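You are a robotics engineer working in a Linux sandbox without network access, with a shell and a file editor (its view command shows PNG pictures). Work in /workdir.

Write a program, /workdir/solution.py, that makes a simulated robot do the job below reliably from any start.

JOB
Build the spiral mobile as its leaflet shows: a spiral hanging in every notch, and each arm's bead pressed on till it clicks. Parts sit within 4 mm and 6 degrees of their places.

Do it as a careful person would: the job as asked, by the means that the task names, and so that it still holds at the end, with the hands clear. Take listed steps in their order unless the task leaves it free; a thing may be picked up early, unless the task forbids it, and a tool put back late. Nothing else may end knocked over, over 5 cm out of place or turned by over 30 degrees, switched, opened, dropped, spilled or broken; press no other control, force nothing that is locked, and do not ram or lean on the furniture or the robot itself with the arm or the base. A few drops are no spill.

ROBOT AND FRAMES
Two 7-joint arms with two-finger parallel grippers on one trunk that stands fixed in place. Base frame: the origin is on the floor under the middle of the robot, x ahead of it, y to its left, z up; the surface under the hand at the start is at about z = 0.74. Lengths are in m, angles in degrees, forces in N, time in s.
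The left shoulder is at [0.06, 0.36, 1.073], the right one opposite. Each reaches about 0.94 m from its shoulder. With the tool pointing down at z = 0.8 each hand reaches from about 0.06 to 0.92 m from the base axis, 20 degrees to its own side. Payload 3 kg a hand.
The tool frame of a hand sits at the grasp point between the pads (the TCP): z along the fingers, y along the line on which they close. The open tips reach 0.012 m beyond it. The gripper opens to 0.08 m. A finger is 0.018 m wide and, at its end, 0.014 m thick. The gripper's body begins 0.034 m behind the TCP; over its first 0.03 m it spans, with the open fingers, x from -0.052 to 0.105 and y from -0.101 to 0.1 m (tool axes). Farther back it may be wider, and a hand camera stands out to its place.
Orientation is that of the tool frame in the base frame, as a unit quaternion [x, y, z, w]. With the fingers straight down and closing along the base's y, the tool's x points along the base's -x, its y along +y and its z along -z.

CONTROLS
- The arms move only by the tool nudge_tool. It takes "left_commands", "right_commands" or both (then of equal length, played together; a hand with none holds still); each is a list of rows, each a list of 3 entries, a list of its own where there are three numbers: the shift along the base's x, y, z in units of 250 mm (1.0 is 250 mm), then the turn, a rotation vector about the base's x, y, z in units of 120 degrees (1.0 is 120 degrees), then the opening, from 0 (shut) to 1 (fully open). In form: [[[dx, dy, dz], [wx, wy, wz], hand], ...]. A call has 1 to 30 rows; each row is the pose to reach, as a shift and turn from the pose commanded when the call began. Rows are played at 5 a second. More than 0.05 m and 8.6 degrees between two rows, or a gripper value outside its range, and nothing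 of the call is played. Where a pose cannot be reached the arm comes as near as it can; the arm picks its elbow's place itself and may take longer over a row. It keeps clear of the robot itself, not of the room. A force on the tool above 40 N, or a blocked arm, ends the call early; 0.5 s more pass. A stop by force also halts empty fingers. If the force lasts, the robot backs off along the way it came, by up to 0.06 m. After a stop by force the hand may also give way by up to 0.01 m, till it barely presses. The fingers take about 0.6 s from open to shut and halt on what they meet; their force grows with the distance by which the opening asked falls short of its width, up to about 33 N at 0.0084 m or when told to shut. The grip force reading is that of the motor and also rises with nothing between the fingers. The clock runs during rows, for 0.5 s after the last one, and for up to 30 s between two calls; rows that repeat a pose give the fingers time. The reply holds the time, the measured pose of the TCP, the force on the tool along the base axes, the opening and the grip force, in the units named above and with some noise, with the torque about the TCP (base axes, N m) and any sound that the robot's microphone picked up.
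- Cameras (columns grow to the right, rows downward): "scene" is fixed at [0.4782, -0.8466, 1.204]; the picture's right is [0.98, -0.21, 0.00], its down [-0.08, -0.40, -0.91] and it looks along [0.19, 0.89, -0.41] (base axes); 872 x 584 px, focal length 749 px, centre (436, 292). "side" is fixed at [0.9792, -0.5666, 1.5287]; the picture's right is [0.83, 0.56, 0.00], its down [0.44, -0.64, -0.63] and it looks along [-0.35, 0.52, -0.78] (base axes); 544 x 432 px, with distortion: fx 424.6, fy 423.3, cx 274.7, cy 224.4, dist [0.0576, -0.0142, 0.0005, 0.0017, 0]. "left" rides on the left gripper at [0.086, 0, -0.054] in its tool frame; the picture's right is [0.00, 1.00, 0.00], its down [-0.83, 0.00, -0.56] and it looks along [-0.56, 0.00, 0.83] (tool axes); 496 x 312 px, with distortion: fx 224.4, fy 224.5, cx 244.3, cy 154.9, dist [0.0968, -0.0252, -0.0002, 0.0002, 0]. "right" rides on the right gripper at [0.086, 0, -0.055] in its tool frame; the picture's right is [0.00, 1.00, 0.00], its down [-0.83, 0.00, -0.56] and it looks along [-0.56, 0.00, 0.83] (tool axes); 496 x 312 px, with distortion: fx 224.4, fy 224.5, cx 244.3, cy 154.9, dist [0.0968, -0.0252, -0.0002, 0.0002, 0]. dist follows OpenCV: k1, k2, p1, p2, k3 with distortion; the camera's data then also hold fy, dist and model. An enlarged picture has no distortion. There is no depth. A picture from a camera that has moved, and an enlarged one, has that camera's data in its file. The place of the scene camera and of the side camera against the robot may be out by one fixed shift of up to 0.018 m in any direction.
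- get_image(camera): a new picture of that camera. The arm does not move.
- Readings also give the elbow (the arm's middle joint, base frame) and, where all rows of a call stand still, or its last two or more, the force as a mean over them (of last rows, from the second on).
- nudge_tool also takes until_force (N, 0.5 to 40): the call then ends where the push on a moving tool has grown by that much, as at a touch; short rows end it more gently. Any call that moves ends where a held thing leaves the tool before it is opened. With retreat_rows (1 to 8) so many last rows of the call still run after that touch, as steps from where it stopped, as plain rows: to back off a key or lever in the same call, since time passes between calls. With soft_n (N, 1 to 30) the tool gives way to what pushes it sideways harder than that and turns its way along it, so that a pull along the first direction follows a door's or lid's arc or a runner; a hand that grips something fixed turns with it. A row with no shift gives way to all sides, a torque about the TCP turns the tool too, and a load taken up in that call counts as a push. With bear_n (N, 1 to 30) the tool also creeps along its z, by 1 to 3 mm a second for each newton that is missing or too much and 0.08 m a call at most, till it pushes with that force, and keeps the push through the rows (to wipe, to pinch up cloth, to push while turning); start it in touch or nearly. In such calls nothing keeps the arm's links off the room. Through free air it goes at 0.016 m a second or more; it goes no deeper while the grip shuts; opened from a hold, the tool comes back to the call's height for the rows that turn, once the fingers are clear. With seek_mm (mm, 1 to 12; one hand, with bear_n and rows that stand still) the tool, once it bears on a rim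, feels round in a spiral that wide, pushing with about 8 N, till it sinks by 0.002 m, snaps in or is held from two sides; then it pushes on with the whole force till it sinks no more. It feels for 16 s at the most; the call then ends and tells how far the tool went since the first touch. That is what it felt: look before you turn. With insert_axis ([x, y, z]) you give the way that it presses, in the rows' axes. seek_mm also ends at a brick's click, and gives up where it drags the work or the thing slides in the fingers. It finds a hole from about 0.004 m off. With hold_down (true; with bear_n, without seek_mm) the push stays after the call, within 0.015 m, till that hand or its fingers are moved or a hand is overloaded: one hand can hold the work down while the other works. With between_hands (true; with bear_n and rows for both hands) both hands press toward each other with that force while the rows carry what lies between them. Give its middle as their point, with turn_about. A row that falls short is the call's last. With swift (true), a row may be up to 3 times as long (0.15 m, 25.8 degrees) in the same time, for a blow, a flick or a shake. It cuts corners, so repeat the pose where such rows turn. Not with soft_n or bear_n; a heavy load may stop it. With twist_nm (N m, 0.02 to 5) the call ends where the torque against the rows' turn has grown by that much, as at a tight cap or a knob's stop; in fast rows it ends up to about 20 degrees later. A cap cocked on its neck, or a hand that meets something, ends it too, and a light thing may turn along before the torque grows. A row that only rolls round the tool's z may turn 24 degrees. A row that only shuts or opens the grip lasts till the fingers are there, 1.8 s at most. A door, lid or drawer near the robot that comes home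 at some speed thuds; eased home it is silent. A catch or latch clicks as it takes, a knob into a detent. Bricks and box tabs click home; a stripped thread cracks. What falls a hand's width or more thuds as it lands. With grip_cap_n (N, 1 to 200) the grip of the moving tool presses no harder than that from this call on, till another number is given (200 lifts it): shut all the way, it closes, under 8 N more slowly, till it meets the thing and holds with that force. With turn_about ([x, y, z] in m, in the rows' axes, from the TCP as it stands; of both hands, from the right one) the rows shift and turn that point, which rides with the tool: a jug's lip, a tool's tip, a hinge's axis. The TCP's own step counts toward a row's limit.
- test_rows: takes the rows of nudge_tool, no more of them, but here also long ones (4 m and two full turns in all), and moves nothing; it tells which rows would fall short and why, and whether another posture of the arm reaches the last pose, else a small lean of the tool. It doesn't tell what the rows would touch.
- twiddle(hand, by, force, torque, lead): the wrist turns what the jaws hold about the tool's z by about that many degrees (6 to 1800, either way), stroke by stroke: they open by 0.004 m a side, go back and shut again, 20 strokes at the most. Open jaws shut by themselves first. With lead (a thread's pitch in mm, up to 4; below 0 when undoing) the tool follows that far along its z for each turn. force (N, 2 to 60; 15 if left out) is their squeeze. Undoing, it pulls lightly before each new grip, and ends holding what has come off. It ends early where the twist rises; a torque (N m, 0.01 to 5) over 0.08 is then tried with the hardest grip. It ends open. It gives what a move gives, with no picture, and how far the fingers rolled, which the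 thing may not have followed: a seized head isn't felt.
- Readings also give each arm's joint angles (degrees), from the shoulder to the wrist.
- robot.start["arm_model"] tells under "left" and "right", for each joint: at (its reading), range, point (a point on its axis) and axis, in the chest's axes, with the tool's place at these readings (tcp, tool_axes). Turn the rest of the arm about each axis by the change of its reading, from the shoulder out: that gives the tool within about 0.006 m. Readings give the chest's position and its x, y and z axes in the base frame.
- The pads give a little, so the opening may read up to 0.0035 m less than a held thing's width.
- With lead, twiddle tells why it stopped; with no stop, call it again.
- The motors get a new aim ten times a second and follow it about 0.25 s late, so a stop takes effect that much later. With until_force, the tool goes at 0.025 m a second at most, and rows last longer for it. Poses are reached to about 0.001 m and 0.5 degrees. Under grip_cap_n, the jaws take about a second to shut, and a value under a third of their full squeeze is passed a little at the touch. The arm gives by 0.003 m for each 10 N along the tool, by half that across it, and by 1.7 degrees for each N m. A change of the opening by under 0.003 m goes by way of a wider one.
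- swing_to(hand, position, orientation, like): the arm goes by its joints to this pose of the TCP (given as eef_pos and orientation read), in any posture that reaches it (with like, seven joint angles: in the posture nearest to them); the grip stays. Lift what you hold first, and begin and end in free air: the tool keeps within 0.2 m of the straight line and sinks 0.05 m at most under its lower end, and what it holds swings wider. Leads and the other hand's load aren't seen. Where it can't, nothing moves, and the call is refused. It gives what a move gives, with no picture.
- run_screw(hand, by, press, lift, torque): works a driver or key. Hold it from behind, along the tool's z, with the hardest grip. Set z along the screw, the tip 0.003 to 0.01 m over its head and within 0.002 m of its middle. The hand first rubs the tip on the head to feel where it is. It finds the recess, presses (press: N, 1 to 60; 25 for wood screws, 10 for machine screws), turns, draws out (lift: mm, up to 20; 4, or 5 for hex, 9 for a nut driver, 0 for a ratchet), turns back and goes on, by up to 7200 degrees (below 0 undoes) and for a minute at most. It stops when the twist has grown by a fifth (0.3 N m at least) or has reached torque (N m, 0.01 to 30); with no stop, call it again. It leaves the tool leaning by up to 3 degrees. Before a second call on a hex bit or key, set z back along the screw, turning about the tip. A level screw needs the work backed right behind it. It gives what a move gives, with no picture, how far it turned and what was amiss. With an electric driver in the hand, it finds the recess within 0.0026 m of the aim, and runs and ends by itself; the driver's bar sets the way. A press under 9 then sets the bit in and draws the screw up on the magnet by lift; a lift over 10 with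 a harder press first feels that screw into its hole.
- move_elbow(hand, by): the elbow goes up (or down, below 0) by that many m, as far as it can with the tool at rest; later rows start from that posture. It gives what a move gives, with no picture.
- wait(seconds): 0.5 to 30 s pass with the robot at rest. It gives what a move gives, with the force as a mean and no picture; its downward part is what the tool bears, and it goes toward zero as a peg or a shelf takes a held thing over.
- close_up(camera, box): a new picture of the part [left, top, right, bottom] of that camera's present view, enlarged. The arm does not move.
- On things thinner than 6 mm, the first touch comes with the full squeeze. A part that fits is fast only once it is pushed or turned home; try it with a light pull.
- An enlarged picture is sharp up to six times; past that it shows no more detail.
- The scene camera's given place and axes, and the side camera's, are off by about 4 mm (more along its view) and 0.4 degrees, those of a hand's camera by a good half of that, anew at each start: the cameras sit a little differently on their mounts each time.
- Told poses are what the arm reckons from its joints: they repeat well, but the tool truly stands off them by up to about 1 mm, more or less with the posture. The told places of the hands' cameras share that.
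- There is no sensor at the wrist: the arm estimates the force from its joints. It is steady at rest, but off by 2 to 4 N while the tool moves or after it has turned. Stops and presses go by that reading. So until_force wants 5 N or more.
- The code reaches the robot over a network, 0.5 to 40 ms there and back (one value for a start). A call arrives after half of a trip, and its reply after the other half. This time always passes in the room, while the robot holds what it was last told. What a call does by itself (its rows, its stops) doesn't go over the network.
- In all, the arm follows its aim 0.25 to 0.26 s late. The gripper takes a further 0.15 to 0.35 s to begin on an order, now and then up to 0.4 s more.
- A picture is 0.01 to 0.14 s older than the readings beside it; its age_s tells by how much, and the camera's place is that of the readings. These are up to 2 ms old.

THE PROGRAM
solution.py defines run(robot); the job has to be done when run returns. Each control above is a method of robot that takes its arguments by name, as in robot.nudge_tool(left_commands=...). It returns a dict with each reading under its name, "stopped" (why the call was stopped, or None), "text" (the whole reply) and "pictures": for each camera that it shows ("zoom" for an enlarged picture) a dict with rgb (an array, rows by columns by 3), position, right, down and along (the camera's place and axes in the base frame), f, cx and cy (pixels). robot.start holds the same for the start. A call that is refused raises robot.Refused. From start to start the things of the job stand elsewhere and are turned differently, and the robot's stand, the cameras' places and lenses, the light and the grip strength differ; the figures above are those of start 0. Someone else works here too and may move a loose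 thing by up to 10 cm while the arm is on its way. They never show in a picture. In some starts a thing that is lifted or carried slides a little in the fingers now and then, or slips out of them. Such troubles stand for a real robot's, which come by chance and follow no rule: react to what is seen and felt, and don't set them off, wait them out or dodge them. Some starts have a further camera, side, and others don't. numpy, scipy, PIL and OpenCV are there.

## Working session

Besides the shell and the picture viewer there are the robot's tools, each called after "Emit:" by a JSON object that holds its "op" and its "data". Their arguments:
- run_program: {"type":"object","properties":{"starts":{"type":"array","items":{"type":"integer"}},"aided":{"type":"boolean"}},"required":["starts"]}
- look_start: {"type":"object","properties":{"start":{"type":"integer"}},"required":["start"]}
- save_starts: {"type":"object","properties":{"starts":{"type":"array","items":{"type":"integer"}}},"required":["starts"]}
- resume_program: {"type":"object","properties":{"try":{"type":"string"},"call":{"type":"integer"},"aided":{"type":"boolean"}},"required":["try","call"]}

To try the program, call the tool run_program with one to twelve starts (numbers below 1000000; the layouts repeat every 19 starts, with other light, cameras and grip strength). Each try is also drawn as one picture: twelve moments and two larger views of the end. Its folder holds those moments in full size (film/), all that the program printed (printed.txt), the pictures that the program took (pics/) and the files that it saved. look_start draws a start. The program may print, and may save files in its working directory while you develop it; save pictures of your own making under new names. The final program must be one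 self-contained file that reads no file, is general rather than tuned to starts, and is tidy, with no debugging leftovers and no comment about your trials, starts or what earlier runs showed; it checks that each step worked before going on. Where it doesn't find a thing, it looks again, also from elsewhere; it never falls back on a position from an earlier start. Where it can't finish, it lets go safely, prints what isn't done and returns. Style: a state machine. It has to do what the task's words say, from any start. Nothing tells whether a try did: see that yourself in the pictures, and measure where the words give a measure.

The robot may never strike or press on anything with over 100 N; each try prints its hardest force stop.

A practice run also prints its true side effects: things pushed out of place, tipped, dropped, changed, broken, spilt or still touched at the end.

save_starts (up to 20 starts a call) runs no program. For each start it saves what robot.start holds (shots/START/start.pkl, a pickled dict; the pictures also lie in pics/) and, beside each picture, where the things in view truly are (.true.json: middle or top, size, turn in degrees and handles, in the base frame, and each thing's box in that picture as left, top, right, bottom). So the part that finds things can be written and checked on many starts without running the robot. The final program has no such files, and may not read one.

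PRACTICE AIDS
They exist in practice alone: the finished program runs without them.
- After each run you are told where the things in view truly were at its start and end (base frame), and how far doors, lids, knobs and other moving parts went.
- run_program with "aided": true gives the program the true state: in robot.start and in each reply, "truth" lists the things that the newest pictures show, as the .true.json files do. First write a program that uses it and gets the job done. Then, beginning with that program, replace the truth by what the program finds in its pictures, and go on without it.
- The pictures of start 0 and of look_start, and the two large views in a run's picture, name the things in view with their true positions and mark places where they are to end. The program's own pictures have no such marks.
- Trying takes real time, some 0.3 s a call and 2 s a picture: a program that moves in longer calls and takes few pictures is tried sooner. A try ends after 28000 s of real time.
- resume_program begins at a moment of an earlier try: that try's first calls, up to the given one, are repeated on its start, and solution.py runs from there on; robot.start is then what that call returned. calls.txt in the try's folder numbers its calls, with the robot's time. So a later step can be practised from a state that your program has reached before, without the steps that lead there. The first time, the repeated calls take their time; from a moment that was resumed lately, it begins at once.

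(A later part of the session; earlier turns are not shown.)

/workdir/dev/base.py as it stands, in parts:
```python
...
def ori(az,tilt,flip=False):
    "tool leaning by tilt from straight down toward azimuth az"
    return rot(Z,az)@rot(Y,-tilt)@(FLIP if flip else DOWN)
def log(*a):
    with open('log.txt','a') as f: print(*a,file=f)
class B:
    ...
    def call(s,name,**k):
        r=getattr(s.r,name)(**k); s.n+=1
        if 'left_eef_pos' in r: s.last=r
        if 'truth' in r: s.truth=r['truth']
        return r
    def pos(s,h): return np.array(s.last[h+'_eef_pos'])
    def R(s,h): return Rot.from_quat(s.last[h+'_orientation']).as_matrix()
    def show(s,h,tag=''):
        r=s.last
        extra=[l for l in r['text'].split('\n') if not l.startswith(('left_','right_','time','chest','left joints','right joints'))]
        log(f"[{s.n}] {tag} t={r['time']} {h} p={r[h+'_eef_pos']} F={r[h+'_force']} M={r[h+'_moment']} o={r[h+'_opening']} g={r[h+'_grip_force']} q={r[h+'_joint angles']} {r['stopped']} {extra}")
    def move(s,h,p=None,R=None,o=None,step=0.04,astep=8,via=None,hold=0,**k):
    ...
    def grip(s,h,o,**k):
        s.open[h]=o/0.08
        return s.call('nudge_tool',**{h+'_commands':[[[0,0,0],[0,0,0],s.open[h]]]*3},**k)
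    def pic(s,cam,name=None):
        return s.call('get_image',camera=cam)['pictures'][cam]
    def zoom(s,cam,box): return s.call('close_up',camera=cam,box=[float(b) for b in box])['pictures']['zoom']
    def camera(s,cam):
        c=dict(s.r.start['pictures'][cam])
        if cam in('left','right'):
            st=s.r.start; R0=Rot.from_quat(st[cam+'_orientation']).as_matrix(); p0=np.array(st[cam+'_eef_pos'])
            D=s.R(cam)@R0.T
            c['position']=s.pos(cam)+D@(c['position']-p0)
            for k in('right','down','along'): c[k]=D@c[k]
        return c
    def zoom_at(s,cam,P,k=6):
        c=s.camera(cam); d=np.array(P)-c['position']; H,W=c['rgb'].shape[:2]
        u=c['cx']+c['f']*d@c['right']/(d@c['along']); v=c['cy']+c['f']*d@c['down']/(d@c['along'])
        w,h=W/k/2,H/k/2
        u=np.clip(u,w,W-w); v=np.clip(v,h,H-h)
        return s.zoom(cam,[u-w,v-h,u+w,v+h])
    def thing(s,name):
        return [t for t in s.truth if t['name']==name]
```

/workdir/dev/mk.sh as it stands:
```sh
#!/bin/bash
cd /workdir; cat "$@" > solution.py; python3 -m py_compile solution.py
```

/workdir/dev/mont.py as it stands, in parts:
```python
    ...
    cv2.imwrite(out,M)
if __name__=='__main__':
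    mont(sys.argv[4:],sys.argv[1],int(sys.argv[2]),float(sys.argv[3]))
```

Emit:
{"op": "run_program", "data": {"starts": [0,1,5,8,13,16], "aided": true}}

```text
start 0: the program ran to its end; ended at 7 s after 9 calls; force stops 0; side effects: none; picture: runs/004_start0/film.png
truly, at the start (base frame, m): mobile foot middle [0.821, -0.031, 0.755], turned -84.0 degrees; mobile post middle [0.764, -0.199, 0.749], turned -109.0 degrees; mobile hub middle [0.602, -0.145, 0.762], turned 63.0 degrees; mobile arm middle [0.752, -0.279, 0.76], turned -86.0 degrees; mobile spiral middle [0.608, 0.113, 0.754], turned -97.0 degrees; mobile spiral middle [0.786, 0.248, 0.754], turned -92.0 degrees; mobile arm middle [0.754, -0.315, 0.76], turned -86.0 degrees; mobile spiral middle [0.789, 0.178, 0.754], turned -89.0 degrees; mobile spiral middle [0.597, 0.183, 0.754], turned -89.0 degrees; mobile arm middle [0.756, -0.351, 0.76], turned -86.0 degrees; mobile spiral middle [0.607, 0.254, 0.754], turned -87.0 degrees; mobile spiral middle [0.821, 0.099, 0.754], turned -85.0 degrees; mobile arm middle [0.758, -0.387, 0.76], turned -86.0 degrees; mobile spiral middle [0.807, 0.342, 0.754], turned -104.0 degrees; mobile spiral middle [0.615, 0.34, 0.754], turned -97.0 degrees; end bead middle [0.61, 0.002, 0.749], turned -48.0 degrees
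truly, at the end (base frame, m): mobile foot middle [0.821, -0.031, 0.755], turned -84.0 degrees; mobile post middle [0.764, -0.199, 0.749], turned -109.0 degrees; mobile hub middle [0.602, -0.145, 0.762], turned 63.0 degrees; mobile arm middle [0.752, -0.279, 0.76], turned -86.0 degrees; mobile spiral middle [0.608, 0.113, 0.754], turned -97.0 degrees; mobile spiral middle [0.786, 0.248, 0.754], turned -92.0 degrees; mobile arm middle [0.754, -0.315, 0.76], turned -86.0 degrees; mobile spiral middle [0.789, 0.178, 0.754], turned -89.0 degrees; mobile spiral middle [0.597, 0.183, 0.754], turned -89.0 degrees; mobile arm middle [0.756, -0.351, 0.76], turned -86.0 degrees; mobile spiral middle [0.607, 0.254, 0.754], turned -87.0 degrees; mobile spiral middle [0.821, 0.099, 0.754], turned -85.0 degrees; mobile arm middle [0.758, -0.387, 0.76], turned -86.0 degrees; mobile spiral middle [0.807, 0.342, 0.754], turned -104.0 degrees; mobile spiral middle [0.615, 0.34, 0.754], turned -97.0 degrees; end bead middle [0.61, 0.002, 0.749], turned -48.0 degrees

start 1: the program ran to its end; ended at 7 s after 9 calls; force stops 0; side effects: none; picture: runs/004_start1/film.png
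truly, at the start (base frame, m): mobile foot middle [0.754, -0.063, 0.755], turned -123.0 degrees; mobile post middle [0.593, -0.217, 0.749], turned -73.0 degrees; mobile hub middle [0.618, -0.353, 0.762], turned 89.0 degrees; mobile arm middle [0.765, -0.306, 0.76], turned -104.0 degrees; mobile spiral middle [0.553, 0.069, 0.754], turned -95.0 degrees; mobile spiral middle [0.833, 0.197, 0.754], turned -91.0 degrees; mobile arm middle [0.756, -0.341, 0.76], turned -104.0 degrees; mobile spiral middle [0.784, 0.129, 0.754], turned -90.0 degrees; mobile spiral middle [0.545, 0.143, 0.754], turned -89.0 degrees; mobile arm middle [0.747, -0.376, 0.76], turned -104.0 degrees; mobile spiral middle [0.592, 0.197, 0.754], turned -92.0 degrees; mobile spiral middle [0.749, 0.07, 0.754], turned -90.0 degrees; mobile arm middle [0.738, -0.411, 0.76], turned -104.0 degrees; mobile spiral middle [0.788, 0.282, 0.754], turned -113.0 degrees; mobile spiral middle [0.609, 0.285, 0.754], turned -113.0 degrees; end bead middle [0.568, -0.012, 0.749], turned 23.0 degrees
truly, at the end (base frame, m): mobile foot middle [0.754, -0.063, 0.755], turned -123.0 degrees; mobile post middle [0.593, -0.217, 0.749], turned -73.0 degrees; mobile hub middle [0.618, -0.353, 0.762], turned 89.0 degrees; mobile arm middle [0.765, -0.306, 0.76], turned -104.0 degrees; mobile spiral middle [0.553, 0.069, 0.754], turned -95.0 degrees; mobile spiral middle [0.833, 0.197, 0.754], turned -91.0 degrees; mobile arm middle [0.756, -0.341, 0.76], turned -104.0 degrees; mobile spiral middle [0.784, 0.129, 0.754], turned -90.0 degrees; mobile spiral middle [0.545, 0.143, 0.754], turned -89.0 degrees; mobile arm middle [0.747, -0.376, 0.76], turned -104.0 degrees; mobile spiral middle [0.592, 0.197, 0.754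], turned -92.0 degrees; mobile spiral middle [0.749, 0.07, 0.754], turned -90.0 degrees; mobile arm middle [0.738, -0.411, 0.76], turned -104.0 degrees; mobile spiral middle [0.788, 0.282, 0.754], turned -113.0 degrees; mobile spiral middle [0.609, 0.285, 0.754], turned -113.0 degrees; end bead middle [0.568, -0.012, 0.749], turned 23.0 degrees

start 5: the program ran to its end; ended at 7 s after 9 calls; force stops 0; side effects: none; picture: runs/004_start5/film.png
truly, at the start (base frame, m): mobile foot middle [0.687, 0.073, 0.755], turned 177.0 degrees; mobile post middle [0.587, -0.067, 0.749], turned -97.0 degrees; mobile hub middle [0.863, -0.275, 0.762], turned -102.0 degrees; mobile arm middle [0.574, -0.17, 0.76], turned -58.0 degrees; mobile spiral middle [0.534, 0.213, 0.754], turned -83.0 degrees; mobile spiral middle [0.692, 0.348, 0.754], turned -90.0 degrees; mobile arm middle [0.592, -0.2, 0.76], turned -58.0 degrees; mobile spiral middle [0.701, 0.297, 0.754], turned -91.0 degrees; mobile spiral middle [0.508, 0.289, 0.754], turned -85.0 degrees; mobile arm middle [0.611, -0.231, 0.76], turned -58.0 degrees; mobile spiral middle [0.503, 0.358, 0.754], turned -91.0 degrees; mobile spiral middle [0.699, 0.22, 0.754], turned -90.0 degrees; mobile arm middle [0.63, -0.262, 0.76], turned -58.0 degrees; mobile spiral middle [0.745, 0.43, 0.754], turned -74.0 degrees; mobile spiral middle [0.509, 0.433, 0.754], turned -90.0 degrees; end bead middle [0.559, 0.061, 0.749], turned -104.0 degrees
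truly, at the end (base frame, m): mobile foot middle [0.687, 0.073, 0.755], turned 177.0 degrees; mobile post middle [0.587, -0.067, 0.749], turned -97.0 degrees; mobile hub middle [0.863, -0.275, 0.762], turned -102.0 degrees; mobile arm middle [0.574, -0.17, 0.76], turned -58.0 degrees; mobile spiral middle [0.534, 0.213, 0.754], turned -83.0 degrees; mobile spiral middle [0.692, 0.348, 0.754], turned -90.0 degrees; mobile arm middle [0.592, -0.2, 0.76], turned -58.0 degrees; mobile spiral middle [0.701, 0.297, 0.754], turned -91.0 degrees; mobile spiral middle [0.508, 0.289, 0.754], turned -85.0 degrees; mobile arm middle [0.611, -0.231, 0.76], turned -58.0 degrees; mobile spiral middle [0.503, 0.358, 0.754], turned -91.0 degrees; mobile spiral middle [0.699, 0.22, 0.754], turned -90.0 degrees; mobile arm middle [0.63, -0.262, 0.76], turned -58.0 degrees; mobile spiral middle [0.745, 0.43, 0.754], turned -74.0 degrees; mobile spiral middle [0.509, 0.433, 0.754], turned -90.0 degrees; end bead middle [0.559, 0.061, 0.749], turned -104.0 degrees

start 8: the program ran to its end; ended at 7 s after 9 calls; force stops 0; side effects: none; picture: runs/004_start8/film.png
truly, at the start (base frame, m): mobile foot middle [0.768, 0.089, 0.755], turned 90.0 degrees; mobile post middle [0.687, -0.032, 0.749], turned -96.0 degrees; mobile hub middle [0.57, -0.216, 0.762], turned 108.0 degrees; mobile arm middle [0.715, -0.119, 0.76], turned -93.0 degrees; mobile spiral middle [0.577, 0.119, 0.754], turned -84.0 degrees; mobile spiral middle [0.851, 0.347, 0.754], turned -87.0 degrees; mobile arm middle [0.714, -0.155, 0.76], turned -93.0 degrees; mobile spiral middle [0.777, 0.276, 0.754], turned -88.0 degrees; mobile spiral middle [0.596, 0.292, 0.754], turned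 -91.0 degrees; mobile arm middle [0.712, -0.191, 0.76], turned -93.0 degrees; mobile spiral middle [0.57, 0.348, 0.754], turned -88.0 degrees; mobile spiral middle [0.736, 0.201, 0.754], turned -92.0 degrees; mobile arm middle [0.711, -0.227, 0.76], turned -93.0 degrees; mobile spiral middle [0.792, 0.441, 0.754], turned -98.0 degrees; mobile spiral middle [0.557, 0.406, 0.754], turned -88.0 degrees; end bead middle [0.604, -0.136, 0.749], turned -42.0 degrees
truly, at the end (base frame, m): mobile foot middle [0.768, 0.089, 0.755], turned 90.0 degrees; mobile post middle [0.687, -0.032, 0.749], turned -96.0 degrees; mobile hub middle [0.57, -0.216, 0.762], turned 108.0 degrees; mobile arm middle [0.715, -0.119, 0.76], turned -93.0 degrees; mobile spiral middle [0.577, 0.119, 0.754], turned -84.0 degrees; mobile spiral middle [0.851, 0.347, 0.754], turned -87.0 degrees; mobile arm middle [0.714, -0.155, 0.76], turned -93.0 degrees; mobile spiral middle [0.777, 0.276, 0.754], turned -88.0 degrees; mobile spiral middle [0.596, 0.292, 0.754], turned -91.0 degrees; mobile arm middle [0.712, -0.191, 0.76], turned -93.0 degrees; mobile spiral middle [0.57, 0.348, 0.754], turned -88.0 degrees; mobile spiral middle [0.736, 0.201, 0.754], turned -92.0 degrees; mobile arm middle [0.711, -0.227, 0.76], turned -93.0 degrees; mobile spiral middle [0.792, 0.441, 0.754], turned -98.0 degrees; mobile spiral middle [0.557, 0.406, 0.754], turned -88.0 degrees; end bead middle [0.604, -0.136, 0.749], turned -42.0 degrees

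start 13: the program ran to its end; ended at 7 s after 9 calls; force stops 0; side effects: none; picture: runs/004_start13/film.png
truly, at the start (base frame, m): mobile foot middle [0.795, 0.074, 0.755], turned -39.0 degrees; mobile post middle [0.8, -0.081, 0.749], turned -90.0 degrees; mobile hub middle [0.599, -0.248, 0.762], turned 71.0 degrees; mobile arm middle [0.755, -0.152, 0.76], turned -65.0 degrees; mobile spiral middle [0.597, 0.207, 0.754], turned -93.0 degrees; mobile spiral middle [0.903, 0.355, 0.754], turned -80.0 degrees; mobile arm middle [0.771, -0.185, 0.76], turned -65.0 degrees; mobile spiral middle [0.799, 0.286, 0.754], turned -90.0 degrees; mobile spiral middle [0.608, 0.296, 0.754], turned -87.0 degrees; mobile arm middle [0.786, -0.217, 0.76], turned -65.0 degrees; mobile spiral middle [0.6, 0.364, 0.754], turned -89.0 degrees; mobile spiral middle [0.791, 0.209, 0.754], turned -90.0 degrees; mobile arm middle [0.802, -0.25, 0.76], turned -65.0 degrees; mobile spiral middle [0.87, 0.449, 0.754], turned -91.0 degrees; mobile spiral middle [0.683, 0.465, 0.754], turned -75.0 degrees; end bead middle [0.568, -0.048, 0.749], turned -54.0 degrees
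truly, at the end (base frame, m): mobile foot middle [0.795, 0.074, 0.755], turned -39.0 degrees; mobile post middle [0.8, -0.081, 0.749], turned -90.0 degrees; mobile hub middle [0.599, -0.248, 0.762], turned 71.0 degrees; mobile arm middle [0.755, -0.152, 0.76], turned -65.0 degrees; mobile spiral middle [0.597, 0.207, 0.754], turned -93.0 degrees; mobile spiral middle [0.903, 0.355, 0.754], turned -80.0 degrees; mobile arm middle [0.771, -0.185, 0.76], turned -65.0 degrees; mobile spiral middle [0.799, 0.286, 0.754], turned -90.0 degrees; mobile spiral middle [0.608, 0.296, 0.754], turned -87.0 degrees; mobile arm middle [0.786, -0.217, 0.76], turned -65.0 degrees; mobile spiral middle [0.6, 0.364, 0.754], turned -89.0 degrees; mobile spiral middle [0.791, 0.209, 0.754], turned -90.0 degrees; mobile arm middle [0.802, -0.25, 0.76], turned -65.0 degrees; mobile spiral middle [0.87, 0.449, 0.754], turned -91.0 degrees; mobile spiral middle [0.683, 0.465, 0.754], turned -75.0 degrees; end bead middle [0.568, -0.048, 0.749], turned -54.0 degrees

start 16: the program ran to its end; ended at 7 s after 9 calls; force stops 0; side effects: none; picture: runs/004_start16/film.png
truly, at the start (base frame, m): mobile foot middle [0.815, -0.007, 0.755], turned 162.0 degrees; mobile post middle [0.809, -0.148, 0.749], turned -81.0 degrees; mobile hub middle [0.65, -0.259, 0.762], turned -22.0 degrees; mobile arm middle [0.87, -0.222, 0.76], turned -106.0 degrees; mobile spiral middle [0.634, 0.047, 0.754], turned -87.0 degrees; mobile spiral middle [0.817, 0.299, 0.754], turned -81.0 degrees; mobile arm middle [0.86, -0.256, 0.76], turned -106.0 degrees; mobile spiral middle [0.793, 0.233, 0.754], turned -89.0 degrees; mobile spiral middle [0.62, 0.195, 0.754], turned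 -86.0 degrees; mobile arm middle [0.85, -0.291, 0.76], turned -106.0 degrees; mobile spiral middle [0.613, 0.296, 0.754], turned -95.0 degrees; mobile spiral middle [0.831, 0.171, 0.754], turned -92.0 degrees; mobile arm middle [0.84, -0.326, 0.76], turned -106.0 degrees; mobile spiral middle [0.825, 0.404, 0.754], turned -101.0 degrees; mobile spiral middle [0.643, 0.391, 0.754], turned -61.0 degrees; end bead middle [0.661, -0.128, 0.749], turned -110.0 degrees
truly, at the end (base frame, m): mobile foot middle [0.815, -0.007, 0.755], turned 162.0 degrees; mobile post middle [0.809, -0.148, 0.749], turned -81.0 degrees; mobile hub middle [0.65, -0.259, 0.762], turned -22.0 degrees; mobile arm middle [0.87, -0.222, 0.76], turned -106.0 degrees; mobile spiral middle [0.634, 0.047, 0.754], turned -87.0 degrees; mobile spiral middle [0.817, 0.299, 0.754], turned -81.0 degrees; mobile arm middle [0.86, -0.256, 0.76], turned -106.0 degrees; mobile spiral middle [0.793, 0.233, 0.754], turned -89.0 degrees; mobile spiral middle [0.62, 0.195, 0.754], turned -86.0 degrees; mobile arm middle [0.85, -0.291, 0.76], turned -106.0 degrees; mobile spiral middle [0.613, 0.296, 0.754], turned -95.0 degrees; mobile spiral middle [0.831, 0.171, 0.754], turned -92.0 degrees; mobile arm middle [0.84, -0.326, 0.76], turned -106.0 degrees; mobile spiral middle [0.825, 0.404, 0.754], turned -101.0 degrees; mobile spiral middle [0.643, 0.391, 0.754], turned -61.0 degrees; end bead middle [0.661, -0.128, 0.749], turned -110.0 degrees
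```

```bash
ls /workdir/runs /workdir/runs/*_start16
```

```text
/workdir/runs:
002_start2
003_start0
004_start0
004_start1
004_start13
004_start16
004_start5
004_start8

/workdir/runs/004_start16:
P.pkl
calls.txt
film
film.png
log.txt
pics
printed.txt
solution.py
```

```bash
cd /workdir; cat > dev/mosaic.py <<'E'
import pickle,numpy as np,cv2,sys
def proj(c,P):
    d=P-c['position']; z=d@c['along']; x=d@c['right']/z; y=d@c['down']/z
    if 'dist' in c:
        k=c['dist']; r2=np.minimum(x*x+y*y,2.5); s=1+k[0]*r2+k[1]*r2*r2
        x,y=x*s+2*k[2]*x*y+k[3]*(r2+2*x*x), y*s+k[2]*(r2+2*y*y)+2*k[3]*x*y
    u=c['cx']+c['f']*x; v=c['cy']+c.get('fy',c['f'])*y
    u[z<0]=-99
    return u,v
def top(c,z=0.745,res=0.002):
    xs=np.arange(1.1,0.38,-res); ys=np.arange(0.6,-0.55,-res)
    P=np.stack([*np.meshgrid(xs,ys,indexing='ij'),np.full((len(xs),len(ys)),z)],-1)
    u,v=proj(c,P)
    return cv2.remap(c['rgb'],u.astype('f4'),v.astype('f4'),cv2.INTER_LINEAR)
if __name__=='__main__':
    out=[]
    for s in sys.argv[1:]:
        P=pickle.load(open(f'runs/004_start{s}/P.pkl','rb'))
        t=[top(c) for c in P[:3]]
        W=t[0].shape[1]
        m=t[2].copy(); m[:,:205]=t[0][:,:205]; m[:,395:]=t[1][:,395:]
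        for x in (0.5,0.6,0.7,0.8,0.9,1.0): cv2.line(m,(0,int((1.1-x)/.002)),(W,int((1.1-x)/.002)),(255,255,0),1)
        cv2.line(m,(300,0),(300,400),(255,255,0),1)
        cv2.putText(m,s,(5,20),0,0.7,(255,0,0),2)
        z=cv2.resize(P[4]['rgb'][::-1,::-1],(W//2,180))
        out.append(m)
    M=np.vstack([np.hstack(out[i:i+3]) for i in range(0,len(out),3)])
    cv2.imwrite('/tmp/m.png',M[...,::-1])
E
python3 dev/mosaic.py 0 1 5 8 13 16
```

```text
(no output)
```

View /tmp/m.png

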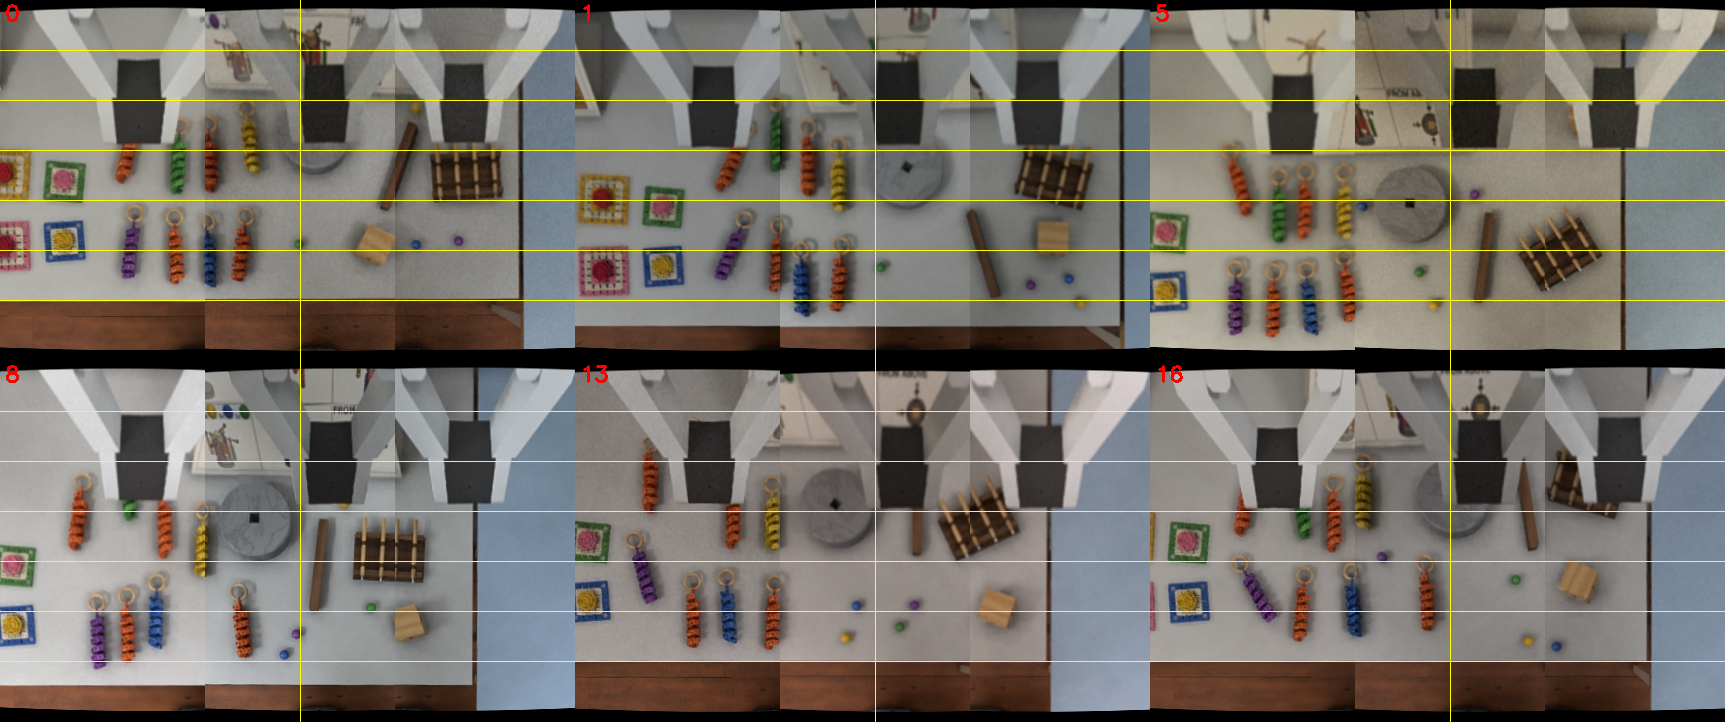

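```bash
cd /workdir; cat > dev/e1.py <<'E'
def run(robot):
    b=B(robot); P=[]
    c=b.camera('scene')
    for h in ['right']:
        p=c['position']+np.array([0.15,0.62,0]); p[2]=1.0
        d=p-c['position']; az=np.degrees(np.arctan2(d[1],d[0]))-90
        b.move(h,p,ori(az,0)); b.show(h)
        P.append((b.zoom_at('scene',p+[0,0,0.1],1.6),b.pos(h),b.R(h)))
        P.append((b.zoom_at('scene',p+[-0.03,0,0.04],4),b.pos(h),b.R(h)))
        b.move(h,p,ori(az+90,0)); b.show(h)
        P.append((b.zoom_at('scene',p+[0,0,0.1],1.6),b.pos(h),b.R(h)))
        P.append((b.zoom_at('scene',p+[0,0,0.04],4),b.pos(h),b.R(h)))
    pickle.dump(P,open('P.pkl','wb'))
    for h in('left','right'):
        b.zoom(h,[100,200,200,290]); b.zoom(h,[296,200,396,290])
    # small-step behaviour
    h='right'
    b.move(h,[0.6,-0.2,0.95],ori(0,0)); b.show(h)
    for d in [[0.0003,0,0]]*4+[[-0.0003,0,0]]*4+[[0,0.0005,0]]*3+[[0,0,-0.0005]]*3+[[0,0,0.0005]]*3:
        b.move(h,b.pos(h)+d); b.show(h,str(d))
    b.call('wait',seconds=2); b.show(h)
E
dev/mk.sh dev/base.py dev/e1.py
```

```text
(no output)
```

Emit:
{"op": "run_program", "data": {"starts": [0], "aided": true}}

```text
start 0: the program ran to its end; ended at 21 s after 29 calls; force stops 0; side effects: none; picture: runs/005_start0/film.png
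truly, at the start (base frame, m): mobile foot middle [0.821, -0.031, 0.755], turned -84.0 degrees; mobile post middle [0.764, -0.199, 0.749], turned -109.0 degrees; mobile hub middle [0.602, -0.145, 0.762], turned 63.0 degrees; mobile arm middle [0.752, -0.279, 0.76], turned -86.0 degrees; mobile spiral middle [0.608, 0.113, 0.754], turned -97.0 degrees; mobile spiral middle [0.786, 0.248, 0.754], turned -92.0 degrees; mobile arm middle [0.754, -0.315, 0.76], turned -86.0 degrees; mobile spiral middle [0.789, 0.178, 0.754], turned -89.0 degrees; mobile spiral middle [0.597, 0.183, 0.754], turned -89.0 degrees; mobile arm middle [0.756, -0.351, 0.76], turned -86.0 degrees; mobile spiral middle [0.607, 0.254, 0.754], turned -87.0 degrees; mobile spiral middle [0.821, 0.099, 0.754], turned -85.0 degrees; mobile arm middle [0.758, -0.387, 0.76], turned -86.0 degrees; mobile spiral middle [0.807, 0.342, 0.754], turned -104.0 degrees; mobile spiral middle [0.615, 0.34, 0.754], turned -97.0 degrees; end bead middle [0.61, 0.002, 0.749], turned -48.0 degrees
truly, at the end (base frame, m): mobile foot middle [0.821, -0.031, 0.755], turned -84.0 degrees; mobile post middle [0.764, -0.199, 0.749], turned -109.0 degrees; mobile hub middle [0.602, -0.145, 0.762], turned 63.0 degrees; mobile arm middle [0.752, -0.279, 0.76], turned -86.0 degrees; mobile spiral middle [0.608, 0.113, 0.754], turned -97.0 degrees; mobile spiral middle [0.786, 0.248, 0.754], turned -92.0 degrees; mobile arm middle [0.754, -0.315, 0.76], turned -86.0 degrees; mobile spiral middle [0.789, 0.178, 0.754], turned -89.0 degrees; mobile spiral middle [0.597, 0.183, 0.754], turned -89.0 degrees; mobile arm middle [0.756, -0.351, 0.76], turned -86.0 degrees; mobile spiral middle [0.607, 0.254, 0.754], turned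 -87.0 degrees; mobile spiral middle [0.821, 0.099, 0.754], turned -85.0 degrees; mobile arm middle [0.758, -0.387, 0.76], turned -86.0 degrees; mobile spiral middle [0.807, 0.342, 0.754], turned -104.0 degrees; mobile spiral middle [0.615, 0.34, 0.754], turned -97.0 degrees; end bead middle [0.61, 0.002, 0.749], turned -48.0 degrees
```

```bash
cd /workdir; D=$(ls -d runs/*/ | tail -1); cut -c1-110 $D/log.txt; python3 - $D <<'E'
import sys,pickle,cv2,numpy as np
sys.path.insert(0,'dev'); from mosaic import proj
P=pickle.load(open(sys.argv[1]+'P.pkl','rb'))
out=[]
for i,(c,p,R) in enumerate(P):
    ax=R[:,0] if i<2 else R[:,1]
    res=0.0005 if i%2==0 else 0.00025
    W,H=(640,560)
    a=(np.arange(W)-W/2)*res+(0.02 if i<2 else 0); zz=(np.arange(H)-H)*res+0.025
    G=p+a[None,:,None]*ax+zz[:,None,None]*R[:,2]
    u,v=proj(c,G); im=cv2.remap(c['rgb'],u.astype('f4'),v.astype('f4'),1)
    im=np.clip(im*1.3,0,255).astype('u1')
    for t in np.arange(-0.3,0.3,0.02):
        x=int((t-a[0])/res); y=int((t-zz[0])/res)
        cv2.line(im,(x,0),(x,H),(0,255,255) if abs(t)>1e-6 else (255,0,0),1); cv2.line(im,(0,y),(W,y),(0,255,255) if abs(t)>1e-6 else (255,0,0),1)
    out.append(im)
cv2.imwrite('/tmp/m.png',np.vstack([np.hstack(out[:2]),np.hstack(out[2:])])[...,::-1])
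E
```

```text
[1]  t=1.0 right p=[0.6284, -0.2268, 0.9998] F=[1.6, -1.0, -0.4] M=[0.02, 0.08, 0.02] o=0.08 g=0.0 q=[9.3, 10.
[4]  t=3.9 right p=[0.6284, -0.2263, 0.9999] F=[2.9, -1.1, 0.7] M=[0.09, -0.03, -0.23] o=0.08 g=0.0 q=[2.4, 10
[11]  t=6.5 right p=[0.5993, -0.2002, 0.9504] F=[0.3, -0.9, 0.1] M=[0.16, -0.09, 0.02] o=0.08 g=0.0 q=[10.8, 1
[12] [0.0003, 0, 0] t=7.2 right p=[0.5994, -0.2001, 0.9503] F=[0.5, -0.4, -0.4] M=[0.1, -0.15, 0.0] o=0.08 g=0
[13] [0.0003, 0, 0] t=8.0 right p=[0.6005, -0.2005, 0.9504] F=[-0.3, -0.4, -0.1] M=[0.0, -0.14, 0.04] o=0.08 g
[14] [0.0003, 0, 0] t=8.7 right p=[0.6005, -0.2005, 0.9503] F=[-0.3, -0.4, -0.1] M=[-0.04, -0.11, 0.03] o=0.08
[15] [0.0003, 0, 0] t=9.4 right p=[0.6005, -0.2005, 0.9503] F=[0.0, -0.3, -0.2] M=[-0.05, -0.07, 0.03] o=0.08 
[16] [-0.0003, 0, 0] t=10.1 right p=[0.6005, -0.2005, 0.9503] F=[0.1, -0.2, -0.1] M=[-0.07, -0.04, 0.01] o=0.0
[17] [-0.0003, 0, 0] t=10.8 right p=[0.6005, -0.2005, 0.9503] F=[0.2, -0.1, 0.0] M=[-0.03, -0.03, 0.03] o=0.08
[18] [-0.0003, 0, 0] t=11.5 right p=[0.5994, -0.2004, 0.9503] F=[1.0, 0.9, -0.4] M=[-0.15, -0.04, 0.02] o=0.08
[19] [-0.0003, 0, 0] t=12.2 right p=[0.5995, -0.2004, 0.9505] F=[1.2, 0.9, -0.2] M=[-0.04, 0.08, -0.02] o=0.08
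[20] [0, 0.0005, 0] t=12.9 right p=[0.5995, -0.2004, 0.9504] F=[1.3, 1.1, 0.1] M=[-0.08, 0.08, 0.01] o=0.08 g=
[21] [0, 0.0005, 0] t=13.6 right p=[0.5998, -0.1991, 0.9504] F=[1.4, 0.5, 0.3] M=[-0.09, 0.0, 0.0] o=0.08 g=0.
[22] [0, 0.0005, 0] t=14.3 right p=[0.5998, -0.1992, 0.9503] F=[1.6, 0.8, 0.4] M=[-0.15, 0.06, -0.02] o=0.08 g
[23] [0, 0, -0.0005] t=15.0 right p=[0.5998, -0.1992, 0.9504] F=[1.7, 0.7, 0.4] M=[-0.16, 0.06, -0.04] o=0.08 
[24] [0, 0, -0.0005] t=15.7 right p=[0.6, -0.1984, 0.9495] F=[0.7, 1.3, 0.2] M=[-0.16, -0.05, -0.06] o=0.08 g=
[25] [0, 0, -0.0005] t=16.4 right p=[0.6, -0.1985, 0.9495] F=[0.9, 1.3, 0.3] M=[-0.11, -0.05, -0.06] o=0.08 g=
[26] [0, 0, 0.0005] t=17.1 right p=[0.6, -0.1985, 0.9495] F=[1.0, 1.5, 0.2] M=[-0.11, 0.01, -0.02] o=0.08 g=0.
[27] [0, 0, 0.0005] t=17.8 right p=[0.6, -0.1985, 0.9495] F=[0.9, 1.8, 0.1] M=[-0.14, -0.04, 0.0] o=0.08 g=0.2
[28] [0, 0, 0.0005] t=18.5 right p=[0.5999, -0.1982, 0.9504] F=[0.2, 1.3, 0.1] M=[-0.12, -0.16, -0.05] o=0.08 
[29]  t=21.0 right p=[0.5998, -0.1982, 0.9504] F=[0.5, 1.2, 0.9] M=[-0.12, -0.11, -0.08] o=0.08 g=0.1 q=[10.9,
```

View /tmp/m.png

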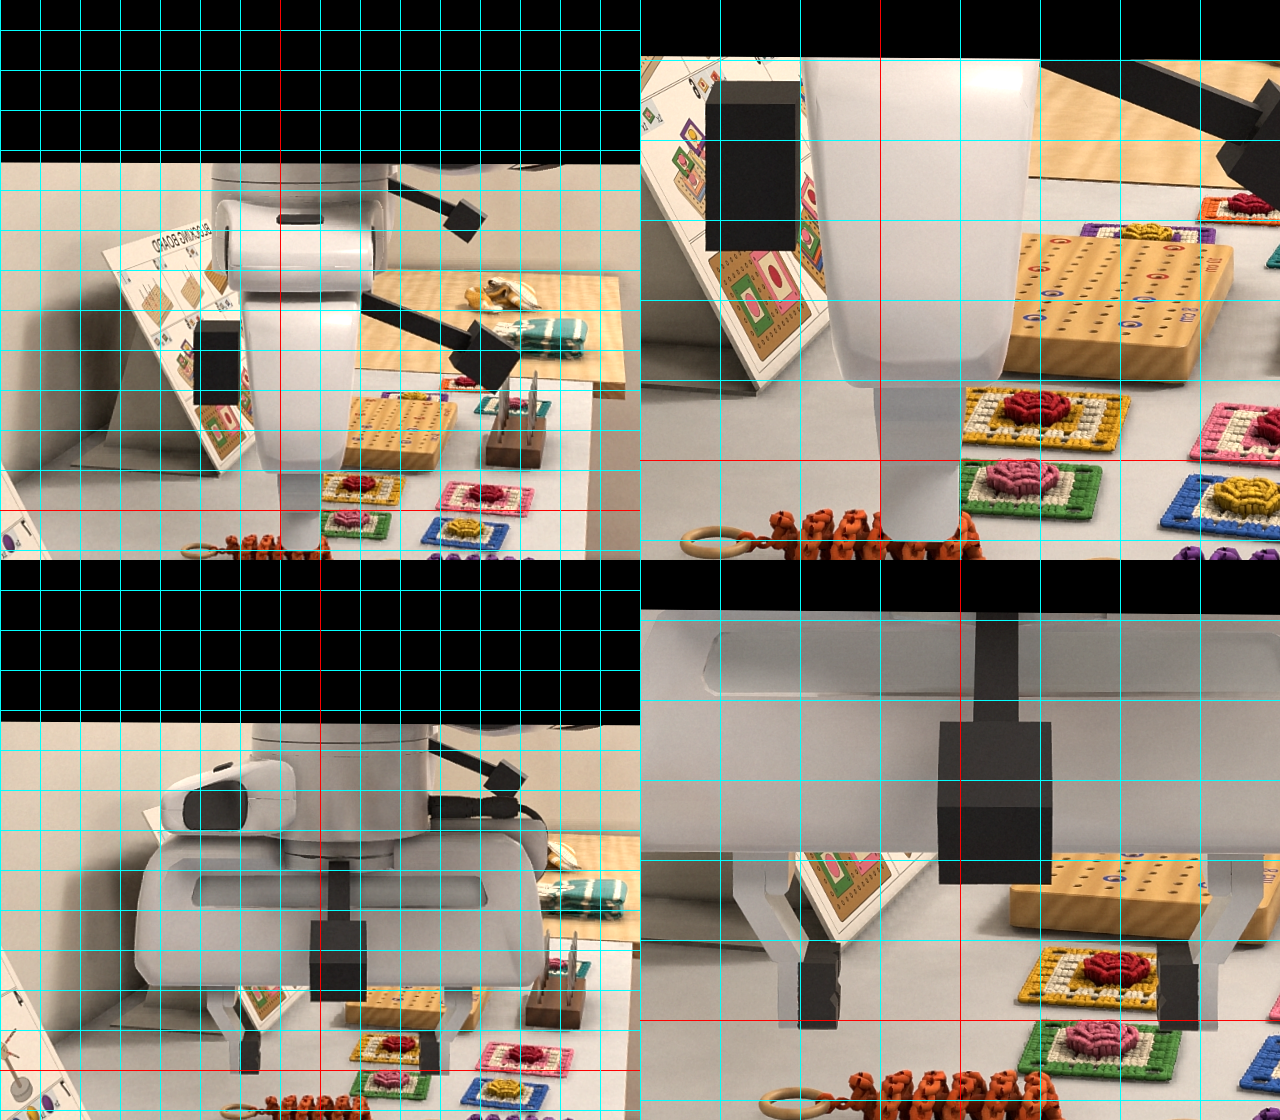

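```bash
cd /workdir; cat > dev/e1.py <<'E'
def run(robot):
    b=B(robot); h='right'
    b.move(h,[0.6,-0.1,0.93],ori(20,30)); b.show(h)
    p0=b.pos(h); R0=b.R(h); c=np.zeros(3)
    rng=np.random.default_rng(0)
    def go(ts,tag,hold=0,**k):
        nonlocal c
        rows=[[list((np.array(t)-c)/0.25),[0,0,0],1] for t in ts]; rows+=[rows[-1]]*hold
        b.call('nudge_tool',right_commands=rows,**k); c=np.array(ts[-1],float)
        log(tag,'cmd',c*1000,'err',(b.pos(h)-p0-c)*1000,np.degrees(Rot.from_matrix(b.R(h)@R0.T).as_rotvec()).round(2))
    for i in range(6): go([c+[0.002,0,0]],'2mm x')
    for i in range(6): go([c+[0,0.002,0]],'2mm y')
    for i in range(6): go([c+[0,0,-0.002]],'2mm z')
    for i in range(6):
        t=c+[0,0.0002,0]; go([t+[-0.005,0,0],t+[-0.005,0,0],t],'back5 then y+.2')
    for i in range(6):
        t=c+[0,0,0.0002]; go([t+[-0.02,0,0],t+[-0.02,0,0],t+[-0.01,0,0],t],'back20 then z+.2',hold=2)
    for i in range(6):
        t=c+[0,0.0002,0]; go([t+[-0.003,0.003,0.003],t+[0.002,-0.002,-0.002],t+[-0.001,0.001,0.001],t],'dither y+.2',hold=1)
    for i in range(5):
        go([c+[0.002*k,0,0] for k in range(1,4)],'slow x')
    for i in range(5):
        go([rng.uniform(-0.014,0.014,3)+[0.02,0.01,-0.01]],'rand')
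E
dev/mk.sh dev/base.py dev/e1.py
```

```text
(no output)
```

Emit:
{"op": "run_program", "data": {"starts": [0], "aided": true}}

```text
start 0: the program ran to its end; ended at 50 s after 47 calls; force stops 0; side effects: none; picture: runs/006_start0/film.png
truly, at the start (base frame, m): mobile foot middle [0.821, -0.031, 0.755], turned -84.0 degrees; mobile post middle [0.764, -0.199, 0.749], turned -109.0 degrees; mobile hub middle [0.602, -0.145, 0.762], turned 63.0 degrees; mobile arm middle [0.752, -0.279, 0.76], turned -86.0 degrees; mobile spiral middle [0.608, 0.113, 0.754], turned -97.0 degrees; mobile spiral middle [0.786, 0.248, 0.754], turned -92.0 degrees; mobile arm middle [0.754, -0.315, 0.76], turned -86.0 degrees; mobile spiral middle [0.789, 0.178, 0.754], turned -89.0 degrees; mobile spiral middle [0.597, 0.183, 0.754], turned -89.0 degrees; mobile arm middle [0.756, -0.351, 0.76], turned -86.0 degrees; mobile spiral middle [0.607, 0.254, 0.754], turned -87.0 degrees; mobile spiral middle [0.821, 0.099, 0.754], turned -85.0 degrees; mobile arm middle [0.758, -0.387, 0.76], turned -86.0 degrees; mobile spiral middle [0.807, 0.342, 0.754], turned -104.0 degrees; mobile spiral middle [0.615, 0.34, 0.754], turned -97.0 degrees; end bead middle [0.61, 0.002, 0.749], turned -48.0 degrees
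truly, at the end (base frame, m): mobile foot middle [0.821, -0.031, 0.755], turned -84.0 degrees; mobile post middle [0.764, -0.199, 0.749], turned -109.0 degrees; mobile hub middle [0.602, -0.145, 0.762], turned 63.0 degrees; mobile arm middle [0.752, -0.279, 0.76], turned -86.0 degrees; mobile spiral middle [0.608, 0.113, 0.754], turned -97.0 degrees; mobile spiral middle [0.786, 0.248, 0.754], turned -92.0 degrees; mobile arm middle [0.754, -0.315, 0.76], turned -86.0 degrees; mobile spiral middle [0.789, 0.178, 0.754], turned -89.0 degrees; mobile spiral middle [0.597, 0.183, 0.754], turned -89.0 degrees; mobile arm middle [0.756, -0.351, 0.76], turned -86.0 degrees; mobile spiral middle [0.607, 0.254, 0.754], turned -87.0 degrees; mobile spiral middle [0.821, 0.099, 0.754], turned -85.0 degrees; mobile arm middle [0.758, -0.387, 0.76], turned -86.0 degrees; mobile spiral middle [0.807, 0.342, 0.754], turned -104.0 degrees; mobile spiral middle [0.615, 0.34, 0.754], turned -97.0 degrees; end bead middle [0.61, 0.002, 0.749], turned -48.0 degrees
```

```bash
cd /workdir; D=$(ls -d runs/*/ | tail -1); cut -c1-150 $D/log.txt
```

```text
[1]  t=1.7 right p=[0.6001, -0.1004, 0.9303] F=[1.3, -0.4, 1.8] M=[-0.03, -0.06, -0.02] o=0.08 g=0.0 q=[26.0, 14.5, -3.8, 134.6, -26.5, 1.2, 29.2] Non
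2mm x cmd [2. 0. 0.] err [-0.2  0.1 -0.7] [-0.02  0.11  0.01]
2mm x cmd [4. 0. 0.] err [-0.1  0.  -0.4] [0. 0. 0.]
2mm x cmd [6. 0. 0.] err [ 0.1  0.5 -0.4] [-0.02  0.11  0.01]
2mm x cmd [8. 0. 0.] err [ 0.   0.1 -0.4] [-0.02  0.11  0.01]
2mm x cmd [10.  0.  0.] err [ 0.   0.8 -0.5] [-0.02  0.11  0.01]
2mm x cmd [12.  0.  0.] err [ 0.2  0.3 -0.5] [-0.02  0.11  0.01]
2mm y cmd [12.  2.  0.] err [ 0.4  0.4 -0.5] [-0.02  0.11  0.01]
2mm y cmd [12.  4.  0.] err [-0.2  0.4 -0.6] [-0.02  0.11  0.01]
2mm y cmd [12.  6.  0.] err [ 0.2 -0.1 -0.5] [-0.02  0.11  0.01]
2mm y cmd [12.  8.  0.] err [-0.4  0.  -0.8] [-0.02  0.11  0.01]
2mm y cmd [12. 10.  0.] err [ 0.1  0.2 -0.9] [-0.02  0.11  0.01]
2mm y cmd [12. 12.  0.] err [ 0.5  0.1 -0.7] [-0.02  0.11  0.01]
2mm z cmd [12. 12. -2.] err [ 0.  -0.2 -0.1] [-0.02  0.11  0.01]
2mm z cmd [12. 12. -4.] err [ 0.  -0.3 -0.5] [0. 0. 0.]
2mm z cmd [12. 12. -6.] err [ 0.1 -0.   0.2] [0. 0. 0.]
2mm z cmd [12. 12. -8.] err [ 0.2  0.2 -0.7] [-0.02  0.11  0.01]
2mm z cmd [ 12.  12. -10.] err [-0.1  0.2 -0.2] [-0.02  0.11  0.01]
2mm z cmd [ 12.  12. -12.] err [-0.4 -0.  -0.3] [-0.02  0.11  0.01]
back5 then y+.2 cmd [ 12.   12.2 -12. ] err [-0.4  0.5 -0.1] [-0.02  0.11  0.01]
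back5 then y+.2 cmd [ 12.   12.4 -12. ] err [-0.1  0.6 -0.1] [-0.02  0.11  0.01]
back5 then y+.2 cmd [ 12.   12.6 -12. ] err [-0.1  0.2 -0. ] [-0.02  0.11  0.01]
back5 then y+.2 cmd [ 12.   12.8 -12. ] err [-0.4  0.2  0.2] [-0.02  0.11  0.01]
back5 then y+.2 cmd [ 12.  13. -12.] err [-0.6  0.3 -0.2] [-0.02  0.11  0.01]
back5 then y+.2 cmd [ 12.   13.2 -12. ] err [-0.3 -0.1 -0.2] [-0.02  0.11  0.01]
back20 then z+.2 cmd [ 12.   13.2 -11.8] err [-0.5  0.  -0.3] [-0.02  0.11  0.01]
back20 then z+.2 cmd [ 12.   13.2 -11.6] err [-0.1 -0.1 -0.3] [-0.02  0.11  0.01]
back20 then z+.2 cmd [ 12.   13.2 -11.4] err [ 0.1  0.5 -0.4] [-0.02  0.11  0.01]
back20 then z+.2 cmd [ 12.   13.2 -11.2] err [ 0.  -0.1  0. ] [ 0.13 -0.09  0.02]
back20 then z+.2 cmd [ 12.   13.2 -11. ] err [-0.1  0.1 -0.4] [ 0.13 -0.09  0.02]
back20 then z+.2 cmd [ 12.   13.2 -10.8] err [-0.2 -0.2 -0.3] [ 0.13 -0.09  0.02]
dither y+.2 cmd [ 12.   13.4 -10.8] err [0.  0.2 0.2] [ 0.1  -0.12  0.15]
dither y+.2 cmd [ 12.   13.6 -10.8] err [-0.3  0.2  0.2] [ 0.1  -0.12  0.15]
dither y+.2 cmd [ 12.   13.8 -10.8] err [-0.4 -0.2 -0.6] [ 0.1  -0.12  0.15]
dither y+.2 cmd [ 12.   14.  -10.8] err [-0.1  0.3 -0.7] [ 0.21 -0.11  0.18]
dither y+.2 cmd [ 12.   14.2 -10.8] err [ 0.1  0.5 -0.2] [ 0.1  -0.12  0.15]
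dither y+.2 cmd [ 12.   14.4 -10.8] err [-0.2  0.3 -0.4] [ 0.1  -0.12  0.15]
slow x cmd [ 18.   14.4 -10.8] err [ 0.3 -0.1  0.1] [ 0.21 -0.11  0.18]
slow x cmd [ 24.   14.4 -10.8] err [-0.2  0.4 -0.3] [ 0.13 -0.12  0.04]
slow x cmd [ 30.   14.4 -10.8] err [ 0.   0.8 -0.1] [ 0.1  -0.12  0.15]
slow x cmd [ 36.   14.4 -10.8] err [-0.1  0.1 -0.2] [ 0.13 -0.12  0.04]
slow x cmd [ 42.   14.4 -10.8] err [ 0.4  0.4 -0.6] [0.08 0.01 0.14]
rand cmd [ 23.8349   3.554  -22.8527] err [0.2651 0.946  0.7527] [ 0.23 -0.21  0.18]
rand cmd [ 6.4628 18.7716  1.5572] err [-0.1628  0.4284 -0.0572] [ 0.02 -0.11 -0.01]
rand cmd [22.9858 16.4259 -8.7785] err [ 0.1142  0.5741 -0.3215] [0.08 0.01 0.14]
rand cmd [ 32.182   18.8439 -23.9233] err [-0.182   0.2561 -0.4767] [ 0.13 -0.12  0.04]
rand cmd [30.0073 -3.0596 -3.5696] err [-0.4073  0.6596 -1.0304] [ 0.21 -0.11  0.18]
```

```bash
cd /workdir; python3 - <<'E'
s=open('dev/base.py').read()
s+='''
    def tr(s,*names):
        for t in s.truth:
            if any(n in t['name'] for n in names): log('    ',t['name'],t['centre'],t['yaw'],t['tilt'],t['foot_top_z'])
    def roll(s,h,deg):
        n=int(np.ceil(abs(deg)/20)); z=s.R(h)[:,2]
        return s.call('nudge_tool',**{h+'_commands':[[[0,0,0],list(z*deg*(i+1)/n/120),s.open[h]] for i in range(n)]})
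    def still(s,h,n=3,**k):
        return s.call('nudge_tool',**{h+'_commands':[[[0,0,0],[0,0,0],s.open[h]]]*n},**k)
def dirn(a): return np.array([np.cos(np.radians(a)),np.sin(np.radians(a)),0])
def wrap(a,m=360): return (a+m/2)%m-m/2
'''
open('dev/base.py','w').write(s)
E
cat > dev/e1.py <<'E'
def run(robot):
    b=B(robot); h='right'; b.pic('scene')
    b.move('left',[0.45,0.35,1.08])
    post=b.thing('mobile post')[0]; foot=b.thing('mobile foot')[0]; hub=b.thing('mobile hub')[0]
    az=post['yaw']+90; c=np.array(post['centre']); c[2]=0.7555
    b.move(h,c+[0,0,0.2],ori(0,0)); b.roll(h,-180); b.show(h,'rolled')
    R=ori(az,35,True)
    b.move(h,c+[0,0,0.08],R,o=0.045); b.show(h)
    b.pic(h)
    b.move(h,c,R,step=0.02); b.show(h,'at post')
    b.grip(h,0); b.show(h,'grip')
    b.move(h,c+[0,0,0.2]); b.show(h,'lift'); b.pic(h); b.tr('post')
    b.roll(h,180); b.show(h)
    fa=wrap(foot['yaw']-20,90)+20
    R=ori(fa,55); f=np.array(foot['centre'])
    tgt=f+[0,0,0.015+0.089+0.008]-dirn(fa)*0.0065
    b.move(h,tgt+[0,0,0.04],R); b.show(h)
    b.move(h,tgt,R); b.show(h); b.pic(h); b.tr('post','foot')
    t=b.thing('mobile post')[0]['centre']
    b.move(h,b.pos(h)+[f[0]-t[0],f[1]-t[1],0]); b.show(h); b.zoom_at(h,f+[0,0,0.02],3); b.zoom_at('scene',f+[0,0,0.02]);b.tr('post','foot')
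    b.move(h,b.pos(h)+[0,0,-0.04],step=0.002,until_force=8); b.show(h,'down'); b.zoom_at(h,f+[0,0,0.02],3); b.tr('post','foot')
    b.still(h,5,bear_n=15,seek_mm=4,insert_axis=[0,0,-1]); b.show(h,'seek'); b.zoom_at(h,f+[0,0,0.02],3); b.tr('post','foot')
E
dev/mk.sh dev/base.py dev/e1.py
cat > dev/last.sh <<'E'
#!/bin/bash
ls -d /workdir/runs/*/ | tail -1
E
chmod +x dev/last.sh
```

```text
(no output)
```

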